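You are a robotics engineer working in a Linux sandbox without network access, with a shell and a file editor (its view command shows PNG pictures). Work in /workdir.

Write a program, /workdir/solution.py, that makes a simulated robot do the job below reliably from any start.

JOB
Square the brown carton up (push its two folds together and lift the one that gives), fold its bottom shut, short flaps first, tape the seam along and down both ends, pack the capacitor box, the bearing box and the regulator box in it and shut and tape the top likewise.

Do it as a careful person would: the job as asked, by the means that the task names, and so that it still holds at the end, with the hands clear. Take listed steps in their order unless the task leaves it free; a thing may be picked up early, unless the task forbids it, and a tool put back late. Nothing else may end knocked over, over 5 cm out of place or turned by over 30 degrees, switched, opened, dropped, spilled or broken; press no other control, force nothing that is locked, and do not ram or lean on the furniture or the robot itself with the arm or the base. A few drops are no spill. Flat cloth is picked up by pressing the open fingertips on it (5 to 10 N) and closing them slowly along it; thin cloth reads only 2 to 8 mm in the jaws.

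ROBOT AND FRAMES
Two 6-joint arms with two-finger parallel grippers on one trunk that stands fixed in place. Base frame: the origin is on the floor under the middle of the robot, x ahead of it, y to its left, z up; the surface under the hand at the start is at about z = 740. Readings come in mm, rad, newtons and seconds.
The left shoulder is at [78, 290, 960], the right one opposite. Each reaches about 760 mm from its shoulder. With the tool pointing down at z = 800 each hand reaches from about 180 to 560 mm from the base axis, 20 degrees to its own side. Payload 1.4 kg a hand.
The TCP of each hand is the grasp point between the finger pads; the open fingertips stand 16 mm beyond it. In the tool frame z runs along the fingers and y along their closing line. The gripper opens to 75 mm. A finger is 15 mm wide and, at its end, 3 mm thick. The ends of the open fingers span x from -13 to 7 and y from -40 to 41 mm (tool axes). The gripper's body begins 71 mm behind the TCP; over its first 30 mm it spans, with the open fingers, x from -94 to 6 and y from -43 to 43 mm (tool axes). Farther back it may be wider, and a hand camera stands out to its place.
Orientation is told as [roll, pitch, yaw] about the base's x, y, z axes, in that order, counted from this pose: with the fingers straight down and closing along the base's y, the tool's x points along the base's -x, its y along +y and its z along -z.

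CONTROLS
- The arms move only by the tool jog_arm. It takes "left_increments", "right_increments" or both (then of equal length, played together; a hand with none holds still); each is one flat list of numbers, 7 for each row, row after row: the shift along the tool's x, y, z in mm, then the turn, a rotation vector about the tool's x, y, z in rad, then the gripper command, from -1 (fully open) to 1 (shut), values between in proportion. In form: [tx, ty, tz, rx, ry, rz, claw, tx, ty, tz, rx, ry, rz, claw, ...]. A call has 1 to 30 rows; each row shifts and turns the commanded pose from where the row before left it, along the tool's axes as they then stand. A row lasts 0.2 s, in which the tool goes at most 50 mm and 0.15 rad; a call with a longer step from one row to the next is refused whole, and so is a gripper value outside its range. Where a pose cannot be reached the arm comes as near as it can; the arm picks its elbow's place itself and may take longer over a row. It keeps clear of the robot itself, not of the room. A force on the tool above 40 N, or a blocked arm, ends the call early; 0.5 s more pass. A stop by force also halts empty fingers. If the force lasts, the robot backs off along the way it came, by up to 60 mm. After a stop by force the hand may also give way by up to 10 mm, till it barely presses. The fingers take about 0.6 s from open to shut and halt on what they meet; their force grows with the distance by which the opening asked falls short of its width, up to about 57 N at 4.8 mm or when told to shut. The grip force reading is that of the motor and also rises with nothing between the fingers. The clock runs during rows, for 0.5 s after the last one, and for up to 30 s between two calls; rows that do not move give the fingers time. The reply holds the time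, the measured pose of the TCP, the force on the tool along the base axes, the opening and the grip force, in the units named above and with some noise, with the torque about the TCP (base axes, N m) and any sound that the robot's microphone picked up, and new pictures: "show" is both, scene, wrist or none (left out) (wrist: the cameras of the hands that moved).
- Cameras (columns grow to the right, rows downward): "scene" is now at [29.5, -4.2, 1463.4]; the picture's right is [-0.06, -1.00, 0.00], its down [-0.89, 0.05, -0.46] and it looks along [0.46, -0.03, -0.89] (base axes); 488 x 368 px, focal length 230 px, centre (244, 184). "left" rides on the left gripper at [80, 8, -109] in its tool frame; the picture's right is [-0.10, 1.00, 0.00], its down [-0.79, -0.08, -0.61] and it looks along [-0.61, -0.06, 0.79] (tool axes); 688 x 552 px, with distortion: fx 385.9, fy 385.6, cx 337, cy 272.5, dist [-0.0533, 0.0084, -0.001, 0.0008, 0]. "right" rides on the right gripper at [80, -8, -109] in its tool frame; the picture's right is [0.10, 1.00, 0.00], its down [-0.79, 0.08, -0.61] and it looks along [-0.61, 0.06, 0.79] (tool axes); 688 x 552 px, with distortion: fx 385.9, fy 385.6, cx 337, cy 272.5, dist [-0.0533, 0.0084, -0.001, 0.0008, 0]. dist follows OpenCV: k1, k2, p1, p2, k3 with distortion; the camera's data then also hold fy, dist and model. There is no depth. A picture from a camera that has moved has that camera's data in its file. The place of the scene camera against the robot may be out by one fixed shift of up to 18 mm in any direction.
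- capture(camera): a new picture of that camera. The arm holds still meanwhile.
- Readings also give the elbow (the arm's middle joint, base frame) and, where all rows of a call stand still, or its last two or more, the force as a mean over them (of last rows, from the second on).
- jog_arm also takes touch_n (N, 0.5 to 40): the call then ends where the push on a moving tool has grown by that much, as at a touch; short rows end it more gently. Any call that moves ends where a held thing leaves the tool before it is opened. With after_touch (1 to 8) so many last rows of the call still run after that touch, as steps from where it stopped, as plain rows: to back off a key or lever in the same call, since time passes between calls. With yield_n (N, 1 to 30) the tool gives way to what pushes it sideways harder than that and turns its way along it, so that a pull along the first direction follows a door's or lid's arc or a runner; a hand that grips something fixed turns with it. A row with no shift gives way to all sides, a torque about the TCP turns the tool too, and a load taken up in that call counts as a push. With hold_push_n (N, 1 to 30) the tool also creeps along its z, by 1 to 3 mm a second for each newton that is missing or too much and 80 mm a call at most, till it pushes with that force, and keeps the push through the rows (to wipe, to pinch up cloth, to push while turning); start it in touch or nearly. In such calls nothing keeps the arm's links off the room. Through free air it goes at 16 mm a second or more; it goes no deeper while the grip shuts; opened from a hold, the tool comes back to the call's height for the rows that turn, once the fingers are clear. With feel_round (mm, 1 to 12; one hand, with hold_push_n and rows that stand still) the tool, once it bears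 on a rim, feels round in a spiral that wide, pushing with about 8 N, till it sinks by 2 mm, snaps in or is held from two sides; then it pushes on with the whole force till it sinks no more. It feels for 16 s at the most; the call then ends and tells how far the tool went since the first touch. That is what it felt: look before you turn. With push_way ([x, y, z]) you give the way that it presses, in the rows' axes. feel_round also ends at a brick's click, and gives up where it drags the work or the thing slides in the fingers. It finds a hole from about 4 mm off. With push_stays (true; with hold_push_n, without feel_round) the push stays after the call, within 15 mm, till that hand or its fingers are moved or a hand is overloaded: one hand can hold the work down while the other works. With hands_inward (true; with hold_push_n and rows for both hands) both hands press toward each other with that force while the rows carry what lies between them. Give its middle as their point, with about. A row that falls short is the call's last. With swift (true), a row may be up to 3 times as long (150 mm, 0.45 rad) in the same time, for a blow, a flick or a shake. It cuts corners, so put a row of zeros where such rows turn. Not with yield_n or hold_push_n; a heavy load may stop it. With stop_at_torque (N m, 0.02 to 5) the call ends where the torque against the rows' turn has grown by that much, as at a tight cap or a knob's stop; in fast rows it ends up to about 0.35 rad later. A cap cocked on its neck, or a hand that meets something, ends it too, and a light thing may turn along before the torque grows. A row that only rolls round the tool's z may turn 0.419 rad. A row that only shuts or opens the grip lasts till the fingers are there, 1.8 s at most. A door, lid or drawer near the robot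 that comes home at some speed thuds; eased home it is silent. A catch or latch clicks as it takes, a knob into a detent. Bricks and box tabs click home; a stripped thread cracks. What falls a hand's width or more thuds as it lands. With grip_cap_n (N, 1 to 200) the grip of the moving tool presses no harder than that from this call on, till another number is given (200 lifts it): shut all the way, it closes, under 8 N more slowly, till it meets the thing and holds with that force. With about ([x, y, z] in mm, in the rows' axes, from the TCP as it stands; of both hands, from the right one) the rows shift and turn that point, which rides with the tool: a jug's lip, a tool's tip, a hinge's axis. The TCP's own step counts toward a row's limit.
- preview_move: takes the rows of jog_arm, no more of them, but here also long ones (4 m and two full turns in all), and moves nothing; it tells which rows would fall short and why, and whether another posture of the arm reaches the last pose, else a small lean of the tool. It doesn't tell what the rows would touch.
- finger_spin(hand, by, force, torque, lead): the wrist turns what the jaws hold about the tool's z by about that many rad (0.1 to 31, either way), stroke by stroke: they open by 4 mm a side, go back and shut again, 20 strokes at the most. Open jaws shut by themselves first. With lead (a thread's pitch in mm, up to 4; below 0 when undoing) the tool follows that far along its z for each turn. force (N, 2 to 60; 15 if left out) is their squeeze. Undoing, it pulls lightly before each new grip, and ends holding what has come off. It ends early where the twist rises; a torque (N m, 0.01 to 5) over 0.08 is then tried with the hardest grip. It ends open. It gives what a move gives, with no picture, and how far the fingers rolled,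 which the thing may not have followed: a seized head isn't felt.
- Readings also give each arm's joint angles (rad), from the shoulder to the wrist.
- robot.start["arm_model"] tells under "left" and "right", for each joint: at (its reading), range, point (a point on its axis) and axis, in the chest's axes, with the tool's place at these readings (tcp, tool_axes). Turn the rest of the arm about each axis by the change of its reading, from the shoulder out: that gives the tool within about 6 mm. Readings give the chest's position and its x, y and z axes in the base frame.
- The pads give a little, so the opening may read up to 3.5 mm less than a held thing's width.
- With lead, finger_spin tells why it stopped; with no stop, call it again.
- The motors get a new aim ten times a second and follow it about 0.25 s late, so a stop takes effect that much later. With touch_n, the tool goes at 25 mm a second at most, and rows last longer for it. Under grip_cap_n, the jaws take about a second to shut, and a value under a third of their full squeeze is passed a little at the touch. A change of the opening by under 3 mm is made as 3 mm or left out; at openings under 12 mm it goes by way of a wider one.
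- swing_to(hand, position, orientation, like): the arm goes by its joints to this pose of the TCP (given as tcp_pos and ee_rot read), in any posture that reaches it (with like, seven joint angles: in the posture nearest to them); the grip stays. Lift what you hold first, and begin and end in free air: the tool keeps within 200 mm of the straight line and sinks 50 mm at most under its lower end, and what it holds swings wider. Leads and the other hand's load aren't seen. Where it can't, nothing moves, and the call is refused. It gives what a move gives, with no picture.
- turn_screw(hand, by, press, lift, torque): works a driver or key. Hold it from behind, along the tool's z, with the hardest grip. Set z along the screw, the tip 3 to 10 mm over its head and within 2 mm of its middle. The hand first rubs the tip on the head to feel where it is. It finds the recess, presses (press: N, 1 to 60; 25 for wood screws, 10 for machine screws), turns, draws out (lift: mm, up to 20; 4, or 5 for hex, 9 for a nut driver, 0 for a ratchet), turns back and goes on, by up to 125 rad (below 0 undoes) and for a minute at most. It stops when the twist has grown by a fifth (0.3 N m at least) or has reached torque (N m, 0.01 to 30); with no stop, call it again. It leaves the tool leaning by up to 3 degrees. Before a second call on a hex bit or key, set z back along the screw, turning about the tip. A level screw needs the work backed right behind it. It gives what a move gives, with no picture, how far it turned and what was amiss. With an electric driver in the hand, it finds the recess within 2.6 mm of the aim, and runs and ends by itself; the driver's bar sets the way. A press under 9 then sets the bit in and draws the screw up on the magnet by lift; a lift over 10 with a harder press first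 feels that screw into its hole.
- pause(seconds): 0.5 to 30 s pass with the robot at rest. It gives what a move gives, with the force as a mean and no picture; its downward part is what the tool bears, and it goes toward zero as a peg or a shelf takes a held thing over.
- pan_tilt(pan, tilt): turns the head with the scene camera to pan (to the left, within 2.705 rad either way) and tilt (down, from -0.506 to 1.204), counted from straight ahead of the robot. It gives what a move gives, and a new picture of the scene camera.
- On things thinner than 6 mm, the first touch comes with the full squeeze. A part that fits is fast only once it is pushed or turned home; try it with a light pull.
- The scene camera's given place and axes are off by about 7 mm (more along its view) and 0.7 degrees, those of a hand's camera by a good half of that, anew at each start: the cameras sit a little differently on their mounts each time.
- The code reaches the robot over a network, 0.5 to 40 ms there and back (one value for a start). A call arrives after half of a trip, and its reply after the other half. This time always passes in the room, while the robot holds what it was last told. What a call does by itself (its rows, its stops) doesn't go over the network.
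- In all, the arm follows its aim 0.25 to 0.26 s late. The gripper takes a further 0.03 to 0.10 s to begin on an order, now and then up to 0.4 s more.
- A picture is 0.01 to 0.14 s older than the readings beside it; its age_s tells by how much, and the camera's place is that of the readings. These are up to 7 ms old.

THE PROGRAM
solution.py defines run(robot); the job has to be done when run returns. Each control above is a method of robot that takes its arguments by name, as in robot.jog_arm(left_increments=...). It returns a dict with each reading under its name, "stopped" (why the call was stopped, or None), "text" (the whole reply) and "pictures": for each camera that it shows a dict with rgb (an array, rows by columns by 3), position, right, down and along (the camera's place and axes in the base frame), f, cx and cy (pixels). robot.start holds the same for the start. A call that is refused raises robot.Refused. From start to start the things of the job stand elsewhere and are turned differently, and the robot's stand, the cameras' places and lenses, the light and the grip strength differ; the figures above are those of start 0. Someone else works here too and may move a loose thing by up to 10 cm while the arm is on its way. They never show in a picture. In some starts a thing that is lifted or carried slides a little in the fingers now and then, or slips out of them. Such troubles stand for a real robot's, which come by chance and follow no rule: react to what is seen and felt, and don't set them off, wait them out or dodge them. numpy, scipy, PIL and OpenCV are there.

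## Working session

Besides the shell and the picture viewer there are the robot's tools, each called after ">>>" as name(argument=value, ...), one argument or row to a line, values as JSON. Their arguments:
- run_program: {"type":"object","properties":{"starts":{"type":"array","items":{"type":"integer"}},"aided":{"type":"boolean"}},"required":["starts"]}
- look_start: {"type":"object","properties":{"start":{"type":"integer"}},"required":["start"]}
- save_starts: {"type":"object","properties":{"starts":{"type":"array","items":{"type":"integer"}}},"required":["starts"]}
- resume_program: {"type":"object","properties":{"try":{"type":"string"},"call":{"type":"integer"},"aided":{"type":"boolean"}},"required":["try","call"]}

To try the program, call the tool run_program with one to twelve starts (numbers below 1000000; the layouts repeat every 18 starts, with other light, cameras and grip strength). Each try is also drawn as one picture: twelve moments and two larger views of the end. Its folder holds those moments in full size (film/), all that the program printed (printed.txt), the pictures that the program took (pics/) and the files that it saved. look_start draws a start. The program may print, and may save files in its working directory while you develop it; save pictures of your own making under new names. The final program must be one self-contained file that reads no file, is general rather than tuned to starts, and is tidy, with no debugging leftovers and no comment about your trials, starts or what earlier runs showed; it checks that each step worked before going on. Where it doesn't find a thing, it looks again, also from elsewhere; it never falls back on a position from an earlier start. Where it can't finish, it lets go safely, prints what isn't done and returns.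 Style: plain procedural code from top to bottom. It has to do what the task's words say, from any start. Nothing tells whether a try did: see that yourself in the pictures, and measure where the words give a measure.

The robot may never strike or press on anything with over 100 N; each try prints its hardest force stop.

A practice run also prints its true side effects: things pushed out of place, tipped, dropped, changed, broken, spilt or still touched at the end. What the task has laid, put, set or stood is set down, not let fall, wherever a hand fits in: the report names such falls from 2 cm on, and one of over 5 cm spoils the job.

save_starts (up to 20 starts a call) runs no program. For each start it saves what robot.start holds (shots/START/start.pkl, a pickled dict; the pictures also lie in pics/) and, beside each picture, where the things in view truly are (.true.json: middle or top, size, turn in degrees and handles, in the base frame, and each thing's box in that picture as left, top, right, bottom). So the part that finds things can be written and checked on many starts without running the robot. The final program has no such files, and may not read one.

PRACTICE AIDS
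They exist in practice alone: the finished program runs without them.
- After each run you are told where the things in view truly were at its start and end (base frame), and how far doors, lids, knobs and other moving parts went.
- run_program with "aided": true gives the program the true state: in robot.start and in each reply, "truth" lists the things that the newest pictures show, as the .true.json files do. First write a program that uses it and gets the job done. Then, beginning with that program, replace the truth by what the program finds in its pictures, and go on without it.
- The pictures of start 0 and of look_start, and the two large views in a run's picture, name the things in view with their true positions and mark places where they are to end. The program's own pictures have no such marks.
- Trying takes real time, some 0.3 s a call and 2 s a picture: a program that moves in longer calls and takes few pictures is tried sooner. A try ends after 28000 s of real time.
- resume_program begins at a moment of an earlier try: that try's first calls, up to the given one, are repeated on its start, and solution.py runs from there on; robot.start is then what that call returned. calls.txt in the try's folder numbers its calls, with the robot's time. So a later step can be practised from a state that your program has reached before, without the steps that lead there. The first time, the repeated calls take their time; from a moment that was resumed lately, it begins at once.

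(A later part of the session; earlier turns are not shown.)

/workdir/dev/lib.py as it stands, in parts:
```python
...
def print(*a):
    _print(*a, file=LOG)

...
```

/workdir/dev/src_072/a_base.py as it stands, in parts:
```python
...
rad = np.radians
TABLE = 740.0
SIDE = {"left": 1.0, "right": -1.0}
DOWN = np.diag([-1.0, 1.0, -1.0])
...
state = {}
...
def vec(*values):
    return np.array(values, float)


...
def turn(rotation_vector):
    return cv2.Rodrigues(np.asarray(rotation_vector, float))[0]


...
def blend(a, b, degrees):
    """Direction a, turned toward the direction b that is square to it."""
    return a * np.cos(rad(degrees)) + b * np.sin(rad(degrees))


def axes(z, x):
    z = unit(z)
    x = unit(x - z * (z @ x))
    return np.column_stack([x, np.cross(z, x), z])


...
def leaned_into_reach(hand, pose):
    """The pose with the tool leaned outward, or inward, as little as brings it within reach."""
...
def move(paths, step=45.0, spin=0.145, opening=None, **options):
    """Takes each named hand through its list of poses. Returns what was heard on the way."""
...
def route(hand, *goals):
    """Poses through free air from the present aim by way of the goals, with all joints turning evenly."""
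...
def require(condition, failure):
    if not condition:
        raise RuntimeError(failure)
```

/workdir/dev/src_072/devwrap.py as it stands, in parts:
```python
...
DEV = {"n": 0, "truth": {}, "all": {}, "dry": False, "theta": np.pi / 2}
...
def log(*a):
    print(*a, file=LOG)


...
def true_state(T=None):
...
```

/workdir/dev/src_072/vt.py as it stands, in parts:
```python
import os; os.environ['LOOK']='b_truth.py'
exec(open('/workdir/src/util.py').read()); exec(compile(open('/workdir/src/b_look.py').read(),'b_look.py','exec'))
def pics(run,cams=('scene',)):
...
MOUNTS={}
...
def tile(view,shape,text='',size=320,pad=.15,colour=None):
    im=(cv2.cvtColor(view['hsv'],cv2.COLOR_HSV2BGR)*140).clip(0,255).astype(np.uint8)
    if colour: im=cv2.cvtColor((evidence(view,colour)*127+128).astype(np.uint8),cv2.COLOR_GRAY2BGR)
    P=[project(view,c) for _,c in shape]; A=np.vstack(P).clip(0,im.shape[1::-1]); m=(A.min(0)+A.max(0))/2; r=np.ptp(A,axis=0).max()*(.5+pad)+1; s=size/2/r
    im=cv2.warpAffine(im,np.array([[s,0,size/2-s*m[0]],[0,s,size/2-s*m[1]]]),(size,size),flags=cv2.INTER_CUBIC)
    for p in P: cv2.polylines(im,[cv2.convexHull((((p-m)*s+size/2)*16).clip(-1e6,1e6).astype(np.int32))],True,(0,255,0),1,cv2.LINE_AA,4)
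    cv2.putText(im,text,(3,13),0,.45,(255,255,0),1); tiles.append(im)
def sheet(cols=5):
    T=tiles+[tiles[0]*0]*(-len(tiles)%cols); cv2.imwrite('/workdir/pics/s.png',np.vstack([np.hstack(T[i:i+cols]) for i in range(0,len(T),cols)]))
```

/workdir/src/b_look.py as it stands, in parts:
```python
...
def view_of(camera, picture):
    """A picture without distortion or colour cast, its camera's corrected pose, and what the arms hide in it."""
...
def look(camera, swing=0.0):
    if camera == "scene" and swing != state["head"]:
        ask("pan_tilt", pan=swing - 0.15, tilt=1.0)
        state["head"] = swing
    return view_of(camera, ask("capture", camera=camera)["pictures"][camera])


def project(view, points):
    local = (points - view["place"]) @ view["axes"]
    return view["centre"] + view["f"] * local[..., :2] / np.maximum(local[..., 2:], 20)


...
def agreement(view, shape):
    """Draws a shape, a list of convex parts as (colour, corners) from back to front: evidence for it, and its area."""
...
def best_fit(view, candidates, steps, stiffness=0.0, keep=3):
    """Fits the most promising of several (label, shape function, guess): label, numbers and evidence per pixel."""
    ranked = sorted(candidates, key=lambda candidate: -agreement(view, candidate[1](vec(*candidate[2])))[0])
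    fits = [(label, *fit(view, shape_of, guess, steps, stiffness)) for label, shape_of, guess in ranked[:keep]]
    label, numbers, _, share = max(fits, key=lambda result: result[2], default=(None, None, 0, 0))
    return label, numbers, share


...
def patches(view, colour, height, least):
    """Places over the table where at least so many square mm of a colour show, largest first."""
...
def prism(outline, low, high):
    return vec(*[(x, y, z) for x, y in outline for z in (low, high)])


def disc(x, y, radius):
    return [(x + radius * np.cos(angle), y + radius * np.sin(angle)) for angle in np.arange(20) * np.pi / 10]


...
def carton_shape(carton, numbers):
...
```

```bash
cd /workdir/src; python3 - <<'E'
s=open('b_look.py').read()
s=s[:s.index('XX')]+'''# Colour, corners, and a point that ranks the part from back to front.
GUN_PARTS = (("red", prism(itertools.product((-154, -29), (-28, -6)), -15, 15), (-93, -17, 0)),
             ("tape", prism(disc(33, 7.5, 55), -20, 26), (33, 7.5, 0)),
             ("red", prism(disc(33, 7.5, 37), 26, 29), (0, 0, 2000)),
             ("red", prism(disc(33, 7.5, 37), -21, -20), (0, 0, -2000)),
             (None, prism([(-45, 20), (-45, -30), (140, -62), (152, -48), (132, -24), (45, 20)], -29, -27), (0, 0, -3000)))


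def gun_shape(view, place, G):
    sight = G.T @ (place - view["place"])
    return [(colour, place + corners @ G.T) for colour, corners, _ in sorted(GUN_PARTS, key=lambda part: -sight @ part[2])]


def resting_gun(lie, numbers):
    """Place and axes of the gun when it touches the table."""
    x, y, yaw = numbers
    return vec(x, y, TABLE - min((corners @ lie[2]).min() for _, corners, _ in GUN_PARTS)), turn(yaw * Z) @ lie


def resting_gun_shape(view, lie, numbers):
    return gun_shape(view, *resting_gun(lie, numbers))


# ---------------------------------------------------------------- finding the things

def find_table(view):
    grid = vec(*itertools.product(range(170, 720, 10), range(-900, 600, 10), [TABLE]))
    columns, rows = project(view, grid).astype(np.float32).T.reshape(2, 55, -1)
    _, saturation, value = cv2.split(view["hsv"])
    grey = (saturation < 0.13) & (abs(value - 0.95) < 0.3) & (view["hidden"] == 0)
    bare = cv2.morphologyEx(cv2.remap(grey.astype(np.uint8), columns, rows, cv2.INTER_NEAREST), cv2.MORPH_OPEN, np.ones((3, 3)))
    _, labels, stats, _ = cv2.connectedComponentsWithStats(bare)
    state["bare table"] = grid[((stats[labels, cv2.CC_STAT_AREA] > 400) & (labels > 0)).ravel()]
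    require(len(state["bare table"]), "the table is not to be seen")
    state["table"] = cv2.convexHull(state["bare table"][:, :2].astype(np.float32))


def calibrate_head_camera(before):
    """Shows the shut fingers to the head camera and corrects its pose till it sees them where they are read."""
    tips, pixels = [], []
    for stations in (((470, 190, -50), (470, -400, 30)), ((400, 20, -75), (400, -110, 70))):
        paths = {}
        for hand, (x, y, azimuth) in zip(SIDE, stations):
            tip, pointing = vec(x, y, TABLE + 130), blend(blend(X, Y, azimuth), -Z, 10)
            paths[hand] = route(hand, (tip, axes(pointing, SIDE[hand] * np.cross(tip - before["place"], pointing))))
        move(paths, opening=0)
        view = look("scene")
        change = np.clip(10 * abs(np.log((view["rgb"] + 0.05) / (before["rgb"] + 0.05))).max(2) - 3, -1, 1)
        view["evidence"].update(changed=change, unchanged=-change)
        for pose in map(pose_of, SIDE):
            guesses = itertools.product(range(-32, 33, 8), repeat=2)
            _, shift, share = best_fit(view, [(None, partial(fingertip_shape, pose), guess) for guess in guesses], (4, 4))
            if share > 0.6:
                tips.append(pose[0])
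                pixels.append(project(view, pose[0] + pose[1][:, ::2] @ shift))
    require(len(tips) > 1, "the head camera does not see the fingers")
    spread = vec([9], [0.008])

    def misfit(numbers):
        shift, twist = spread * numbers.reshape(2, 3)
        view = dict(before, place=before["place"] + before["axes"] @ shift, axes=before["axes"] @ turn(twist))
        return np.r_[(project(view, vec(*tips)) - pixels).ravel() / 2.5, numbers]

    state["mounts"]["scene"] = spread * least_squares(misfit, np.zeros(6), loss="soft_l1").x.reshape(2, 3)


def more_and_more_views(hand):
    """From the head, then with the free hands aside and the head turned, then from a hand held over the table."""
    yield look("scene")
    step_aside(*set(SIDE) - state["holding"])
    for swing in (0, 0.4, -0.4):
        yield look("scene", swing)
    for azimuth in (0, -30, -55, 40):
        move({hand: route(hand, raised(hand, SIDE[hand] * azimuth, 420))}, opening=75)
        yield look(hand)
    step_aside(hand)


def search(thing, find, hand="left"):
    for view in more_and_more_views(hand):
        found = find(view)
        if found:
            return found
    raise RuntimeError(f"the {thing} is not to be seen")


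def box_in(view, name, floor=TABLE):
    """Place, direction and size of a box. One that has fallen may lie on any of its sides."""
    a, b, c = BOXES[name]
    sizes = [(a, b, c)] + [(a, c, b), (b, c, a)] * (name in state["handled"])
    candidates = [(size, partial(box_shape, name, size), (*place[:2], yaw, floor))
                  for place in patches(view, name, floor + c / 2, 500) for size in sizes for yaw in rad(np.arange(0, 180, 20))]
    size, numbers, share = best_fit(view, candidates, (6, 6, 0.2, 4), (0, 0, 0, 0.004), keep=1 + 2 * len(sizes))
    return (vec(*numbers[:2], floor), numbers[2], size) if share > 0.45 else None


def carton_in(view, *stances):
    """The carton's place, direction and skew, in whichever of the stances fits best."""
    carton, candidates = state["carton"], []
    for stance in stances or [carton["stance"]]:
        shape_of = partial(carton_shape, dict(carton, stance=stance))
        middles = {(yaw, skew): np.vstack([corners for _, corners in shape_of((0, 0, yaw, skew))]).mean(0)
                   for yaw in carton["yaw"] + rad(np.arange(-45, 46, 15)) for skew in (carton["skew"], rad(65))}
        if "at" in carton:
            candidates.append((stance, shape_of, (*carton["at"][:2], carton["yaw"], carton["skew"])))
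        for place in patches(view, "card", middles[carton["yaw"], carton["skew"]][2], 12000):
            candidates += [(stance, shape_of, (*(place - middle)[:2], *angles)) for angles, middle in middles.items()]
    stance, numbers, share = best_fit(view, candidates, (12, 12, 0.08, 0.1), (0, 0, 0, 0.001))
    return dict(stance=stance, at=vec(*numbers[:2], TABLE), yaw=numbers[2], skew=numbers[3]) if share > 0.5 else None


def gun_in(view):
    """Place and axes of the gun, on whichever side it rests."""
    candidates = [(lie, partial(resting_gun_shape, view, lie), (*(place - turn(yaw * Z) @ lie @ GUN_HANDLE)[:2], yaw))
                  for place in patches(view, "red", TABLE + 35, 900) for lie in GUN_LIES for yaw in rad(np.arange(-180, 180, 10))]
    lie, numbers, share = best_fit(view, candidates, (8, 8, 0.1), keep=6)
    return resting_gun(lie, numbers) if share > 0.4 else None


def look_at_carton(*stances):
    state["carton"].update(search("carton", lambda view: carton_in(view, *stances)))


def confirm_carton():
    """With the hands close by, makes sure that the carton is still where it was seen."""
    seen = carton_in(look("scene"))
    require(seen and np.linalg.norm(seen["at"] - state["carton"]["at"]) < 16, "the carton was moved")


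def locate_boxes():
    view = look("scene")
    state["boxes"] = {name: box_in(view, name) or search(name, partial(box_in, name=name))
                      for name in BOXES if name not in state["packed"]}


def locate_gun():
    state["gun"] = search("tape gun", gun_in, "right")


def survey():
    step_aside("left", "right")
    view = look("scene")
    calibrate_head_camera(view)
    step_aside("left", "right")
    find_table(look("scene"))
    look_at_carton()
    locate_gun()
    state["gun home"] = state["gun"][0], heading(state["gun"][1])
'''
open('b_look.py','w').write(s)
E
./sub a_base.py <<'E'
GUN_GRASP = 
===>
GUN_HANDLE = np.array([-88.0, -17, 0])
GUN_LIES = Rotation.from_euler("zx", ((0, 0), (6.4, 90), (0, 180), (-21, -90)), degrees=True).as_matrix()
GUN_GRASP = 
=====
JOINT_STIFFNESS = np.array([80.0, 80, 80, 10, 10, 10])
===>
JOINT_STIFFNESS = np.array([80.0, 80, 80, 10, 10, 10])
SHOULDER_PLATE = np.array([(165, 415, 882), (165, -415, 882), (-100, -415, 882), (-100, 415, 882)])
=====
def wrapped(
===>
def heading(R):
    return np.arctan2(R[1, 0], R[0, 0])


def wrapped(
=====
def aside(hand):
...
def step_aside(
===>
def raised(hand, azimuth, reach):
    swing = turn(rad(azimuth) * Z)
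    return leaned_into_reach(hand, (vec(60, 300 * SIDE[hand], 1000) + reach * swing @ X, swing @ turn(-0.3 * Y) @ DOWN))


def aside(hand):
    """A pose beside the work, out of the head camera's way."""
    return raised(hand, 20 if hand == "left" else -55, 275)


def step_aside(
E
./sub vt.py <<'E'
                    if int(
...
                    yield k,c,p
===>
                    if int(str(run).split('.')[0])<73:
                        state['white']=W; state['mounts']=MOUNTS; state['handled']=set()
                        if not W:
                            state['bare table']=vec(*itertools.product(range(280, 570, 10), range(-620, 330, 10), [TABLE]))
                            if c=='scene': find_table(view_of(c,p))
                    if 'carton' in state:
                        state['carton'].setdefault('floor',state['carton'].get('taped',False))
                        if state['carton']['stance']=='flat': state['carton']['stance']='lying'
                    yield k,c,p
E
cat > /tmp/v5.py <<'E'
exec(open('/workdir/src/vt.py').read())
for s in (20,21,23,25,26,29,32,35):
    MOUNTS['scene']=pickle.load(open(f'/tmp/mount{s}.pkl','rb')).reshape(2,3)
    k,c,p=next(pics(f'72.{s}')); t0=time.time(); v=view_of(c,p); out=[]
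    state['carton']=dict(stance='lying',floor=False,yaw=-np.pi/2,skew=rad(2),flaps=dict.fromkeys(("near","far","left","right"),0.))
    for n in BOXES:
        t=DEV['all'][n]; b=box_in(v,n); out+=[(b[0]-t['centre'])[:2].round(),round(np.degrees(wrapped(b[1]-rad(t['yaw']),np.pi)))]
    T=true_state(DEV['all']); C=carton_in(v); out+=['flat',(C['at']-T['at'])[:2].round(),np.degrees([C['yaw']-T['yaw'],C['skew']])]
    t=DEV['all']['red tape gun']; g=gun_in(v); out+=['gun',(g[0]-t['centre']).round(),np.degrees(heading(g[1])-rad(t['yaw'])).round(1)]
    print(s,*out,'%.1fs'%(time.time()-t0))
    tile(v,[(0,np.c_[state['table'][:,0],np.full(len(state['table']),TABLE)])],size=360,pad=.03)
sheet(4)
E
python3 /tmp/v5.py
```

```text
20 [4. 5.] 0 [6. 4.] -1 [4. 3.] 1 flat [5. 5.] [ 1.4 -0.7] gun [13. 10.  0.] 2.4 0.7s
21 [1. 0.] 1 [1. 1.] 2 [ 2. -2.] 0 flat [ 1. -1.] [1.4 1.2] gun [11. -1.  0.] 1.8 0.7s
23 [-5.  2.] 0 [ 0. -0.] -1 [-4. -1.] 0 flat [-7. -5.] [-0.1  3.4] gun [-2. -8.  0.] 1.9 0.7s
25 [-1. -2.] 0 [-0. -1.] 4 [-0. -1.] 2 flat [-2. -4.] [ 0.3 -0.1] gun [4. 2. 0.] 2.2 0.6s
26 [ 5. -1.] -1 [ 5. -2.] 1 [ 5. -2.] -2 flat [ 2. -1.] [ 1.1 -1.6] gun [ 3. 10.  0.] 1.4 0.6s
29 [-2.  3.] 0 [-3.  2.] 0 [-3.  3.] -2 flat [-2.  0.] [ 0.5 -0.5] gun [3. 4. 0.] 1.4 0.6s
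32 [-3.  2.] -1 [4. 1.] 1 [-2.  4.] 0 flat [-5. -3.] [0.5 4.9] gun [  7. -12.   0.] 1.6 0.7s
35 [-0. -2.] 1 [2. 1.] 3 [-1. -2.] 3 flat [ 0. -3.] [ 1.4 -1.1] gun [8. 4. 0.] 1.1 0.7s
```

View /workdir/pics/s.png

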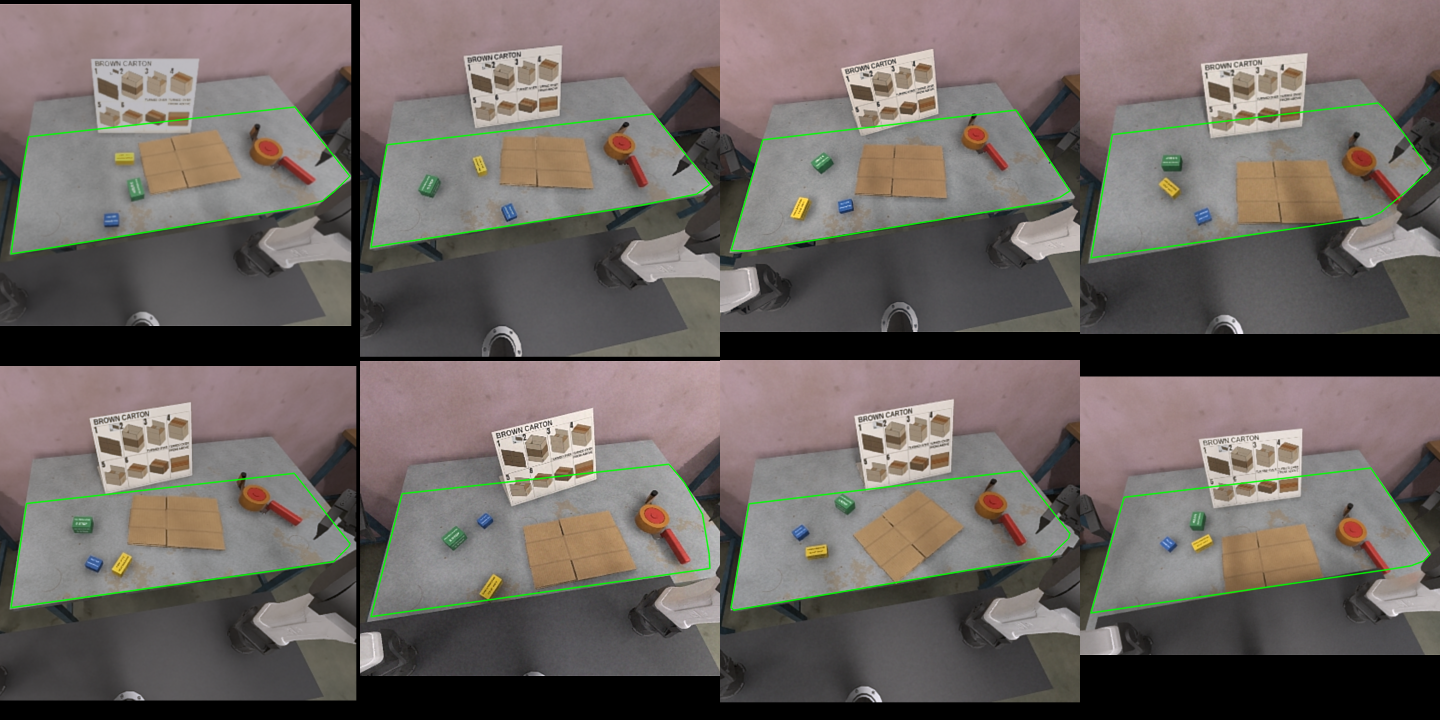

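```bash
cd /workdir/src; sed -i 's/(-28, -6)), -15, 15)/(-28, -6)), -10, 20)/' b_look.py; cat >> vt.py <<'E'
def mount_from_truth(run):
    MOUNTS.clear(); k,c,p=next(pics(run)); v=view_of(c,p); P=[];Q=[]
    for n in BOXES: t=DEV['all'][n]; P.append(vec(*t['centre'][:2],TABLE)); Q.append(project(v,box_in(v,n)[0]))
    t=DEV['all'].get('red tape gun')
    if t: P.append(vec(*t['centre'])); Q.append(project(v,gun_in(v)[0]))
    sp=vec([9],[.008])
    def mis(u):
        s,t=sp*u.reshape(2,3); return np.r_[(project(dict(v,place=v['place']+v['axes']@s,axes=v['axes']@turn(t)),vec(*P))-Q).ravel(),u]
    MOUNTS['scene']=sp*least_squares(mis,np.zeros(6)).x.reshape(2,3)
E
cat > /tmp/v6.py <<'E'
exec(open('/workdir/src/vt.py').read())
for base,runs in (('63.0',('63.0','69.0','70.0')),('63.16',('63.16',))):
  mount_from_truth(base)
  for r in runs:
    for k,c,p in pics(r):
        if 'carton' not in state or DEV['step'] in('survey','clear_work_place'): continue
        v=view_of(c,p); T=true_state(DEV['all']); C=carton_in(v)
        if not C: print(r,k,DEV['step'],'none'); continue
        S=carton_shape(state['carton'],(*C['at'][:2],C['yaw'],C['skew'])); a=agreement(v,S)
        e=(C['at']-T['at'])[:2]; print(r,k,DEV['step'],e.round(),np.degrees([C['yaw']-T['yaw'],C['skew']-T['skew']]).round(),round(a[0]/a[1],2))
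        if np.linalg.norm(e)>6 and len(tiles)<12: tile(v,S,f'{r} {k}')
sheet(4)
E
python3 /tmp/v6.py
```

```text
Traceback (most recent call last):
  File "/tmp/v6.py", line 3, in <module>
    mount_from_truth(base)
    ~~~~~~~~~~~~~~~~^^^^^^
  File "<string>", line 34, in mount_from_truth
TypeError: 'NoneType' object is not subscriptable
```

View /workdir/pics/s.png

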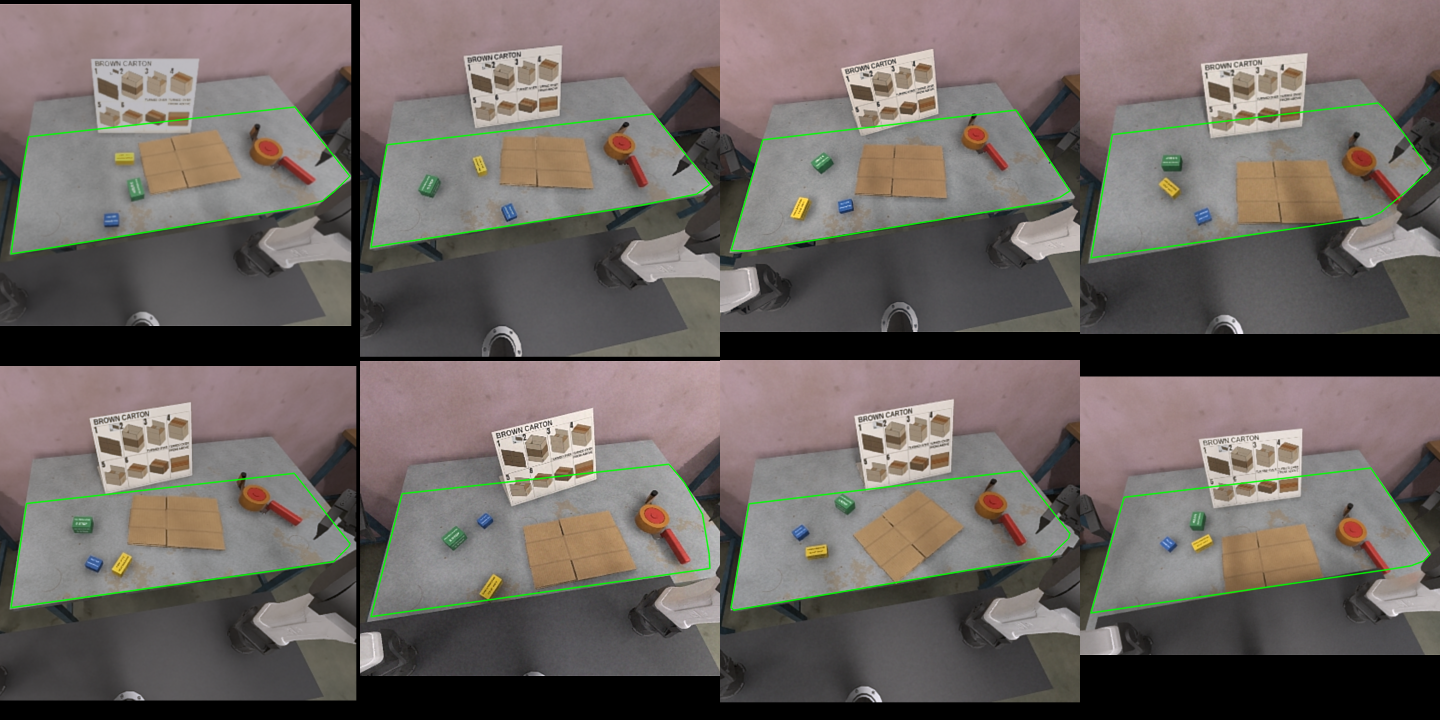

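```bash
cd /workdir/src; sed -i "s/    if t: P.append/    if t and gun_in(v): P.append/" vt.py; python3 /tmp/v6.py
```

```text
Traceback (most recent call last):
  File "/tmp/v6.py", line 7, in <module>
    v=view_of(c,p); T=true_state(DEV['all']); C=carton_in(v)
                                                ~~~~~~~~~^^^
  File "b_look.py", line 285, in carton_in
    for place in patches(view, "card", middles[carton["yaw"], carton["skew"]][2], 12000):
                 ~~~~~~~^^^^^^^^^^^^^^^^^^^^^^^^^^^^^^^^^^^^^^^^^^^^^^^^^^^^^^^^^^^^^^^^
  File "b_look.py", line 137, in patches
    if area > least and inside_table(place) > (-120 if colour == "red" else 0):
                        ~~~~~~~~~~~~^^^^^^^
  File "b_look.py", line 126, in inside_table
    return cv2.pointPolygonTest(state["table"], (float(place[0]), float(place[1])), True)
           ~~~~~~~~~~~~~~~~~~~~^^^^^^^^^^^^^^^^^^^^^^^^^^^^^^^^^^^^^^^^^^^^^^^^^^^^^^^^^^
cv2.error: OpenCV(4.12.0) /io/opencv/modules/imgproc/src/geometry.cpp:105: error: (-215:Assertion failed) total >= 0 && (depth == CV_32S || depth == CV_32F) in function 'pointPolygonTest'
```

```bash
cd /workdir/src; ./sub vt.py <<'E'
                            if c=='scene': find_table(view_of(c,p))
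===>
                            if c=='scene': find_table(view_of(c,p)); W['t']=state['table']
                        state['table']=W.get('t')
E
sed -i "s/if not W:/if 't' not in W:/" vt.py; python3 /tmp/v6.py
```

```text
63.0 49 square_up [-2. -3.] [ 0. -1.] 0.98
63.0 70 square_up [ 1. -2.] [-1.  3.] 0.94
63.0 79 stand_on_top_flaps [-0. -4.] [ 1. -2.] 0.93
63.0 99 lock_square [ 1. -2.] [0. 1.] 0.92
63.0 122 fold_left_flap [-2. -2.] [-0. -0.] 0.92
63.0 145 fold_right_flap [-1. -1.] [-0. -0.] 0.92
63.0 171 crease_far_flap [-1.  1.] [0. 1.] 0.89
63.0 182 crease_near_flap [-1. -1.] [ 0. -3.] 0.9
63.0 189 press_flaps [ 1. -1.] [ 1. -1.] 0.64
63.0 192 start_tape [ 0. -1.] [ 0. -3.] 0.65
63.0 213 leave_tape [ 1. -3.] [ 1. -2.] 0.95
63.0 220 lay_on_side [ 1. -4.] [ 1. -1.] 0.95
63.0 228 lay_on_side [-58.  28.] [ 7. -0.] 0.97
63.0 237 stand_upright [-1. -1.] [ 1. -1.] 0.9
63.0 238 pack_capacitor [-1. -1.] [ 1. -1.] 0.9
63.0 246 pack_capacitor [-1. -1.] [ 1. -1.] 0.9
63.0 257 pack_bearing [-1. -1.] [ 1. -1.] 0.84
63.0 264 pack_bearing [-1. -2.] [ 2. -2.] 0.84
63.0 275 pack_regulator [-1.  0.] [ 2. -1.] 0.83
63.0 283 pack_regulator [-1. -1.] [ 1. -2.] 0.83
63.0 292 pack_regulator [-0. -1.] [ 1. -1.] 0.76
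63.0 324 fold_left_flap [-0. -0.] [-0. -2.] 0.76
63.0 347 fold_right_flap [ 0. -1.] [0. 1.] 0.75
69.0 238 pack_capacitor [-1. -1.] [1. 0.] 0.91
69.0 262 pack_capacitor [-1. -2.] [ 2. -2.] 0.84
69.0 263 pack_bearing [-2. -1.] [ 1. -1.] 0.84
69.0 280 pack_bearing [-2. -1.] [ 1. -1.] 0.84
69.0 305 pack_bearing [-1. -0.] [1. 0.] 0.84
69.0 306 pack_regulator [-1. -0.] [ 1. -0.] 0.84
69.0 324 pack_regulator [-0. -0.] [ 0. -0.] 0.75
69.0 347 fold_left_flap [-0. -1.] [-0. -2.] 0.76
69.0 371 fold_right_flap [-0. -1.] [0. 1.] 0.77
70.0 392 crease_far_flap [  5. -18.] [ 7. -3.] 0.88
70.0 403 crease_near_flap [  1. -34.] [15. -0.] 0.87
70.0 410 press_flaps none
70.0 413 start_tape none
70.0 440 leave_tape [ -1. -14.] [ 7. -1.] 0.96Traceback (most recent call last):
  File "/tmp/v6.py", line 3, in <module>
    mount_from_truth(base)
    ~~~~~~~~~~~~~~~~^^^^^^
  File "<string>", line 33, in mount_from_truth
TypeError: 'NoneType' object is not subscriptable
```

```bash
cd /workdir/src; sed -i "s/,('63.16',('63.16',)))/,)/; s/('63.0','69.0','70.0')/('63.0','70.0')/; s/true_state(DEV\['all'\])/true_state() or true_state(DEV['all'])/; s/if not C: print(r,k,DEV\['step'\],'none'); continue/C=C or T/; s/if np.linalg.norm(e)>6 and len(tiles)<12: tile(v,S,f'{r} {k}')/if k in(228,403,410,413): tile(v,S,f'{r} {k}',pad=.4); tile(v,S,colour='card',pad=.4)/" /tmp/v6.py; python3 /tmp/v6.py | grep -E "^70|228"
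```

```text
63.0 228 lay_on_side [-58.  -2.] [-2. -0.] 0.97
70.0 392 crease_far_flap [ 0. -1.] [ 1. -3.] 0.88
70.0 403 crease_near_flap [-2.  1.] [ 0. -0.] 0.87
70.0 410 press_flaps [0. 0.] [0. 0.] 0.47
70.0 413 start_tape [0. 0.] [0. 0.] 0.47
70.0 440 leave_tape [ 3. -4.] [ 0. -1.] 0.96
```

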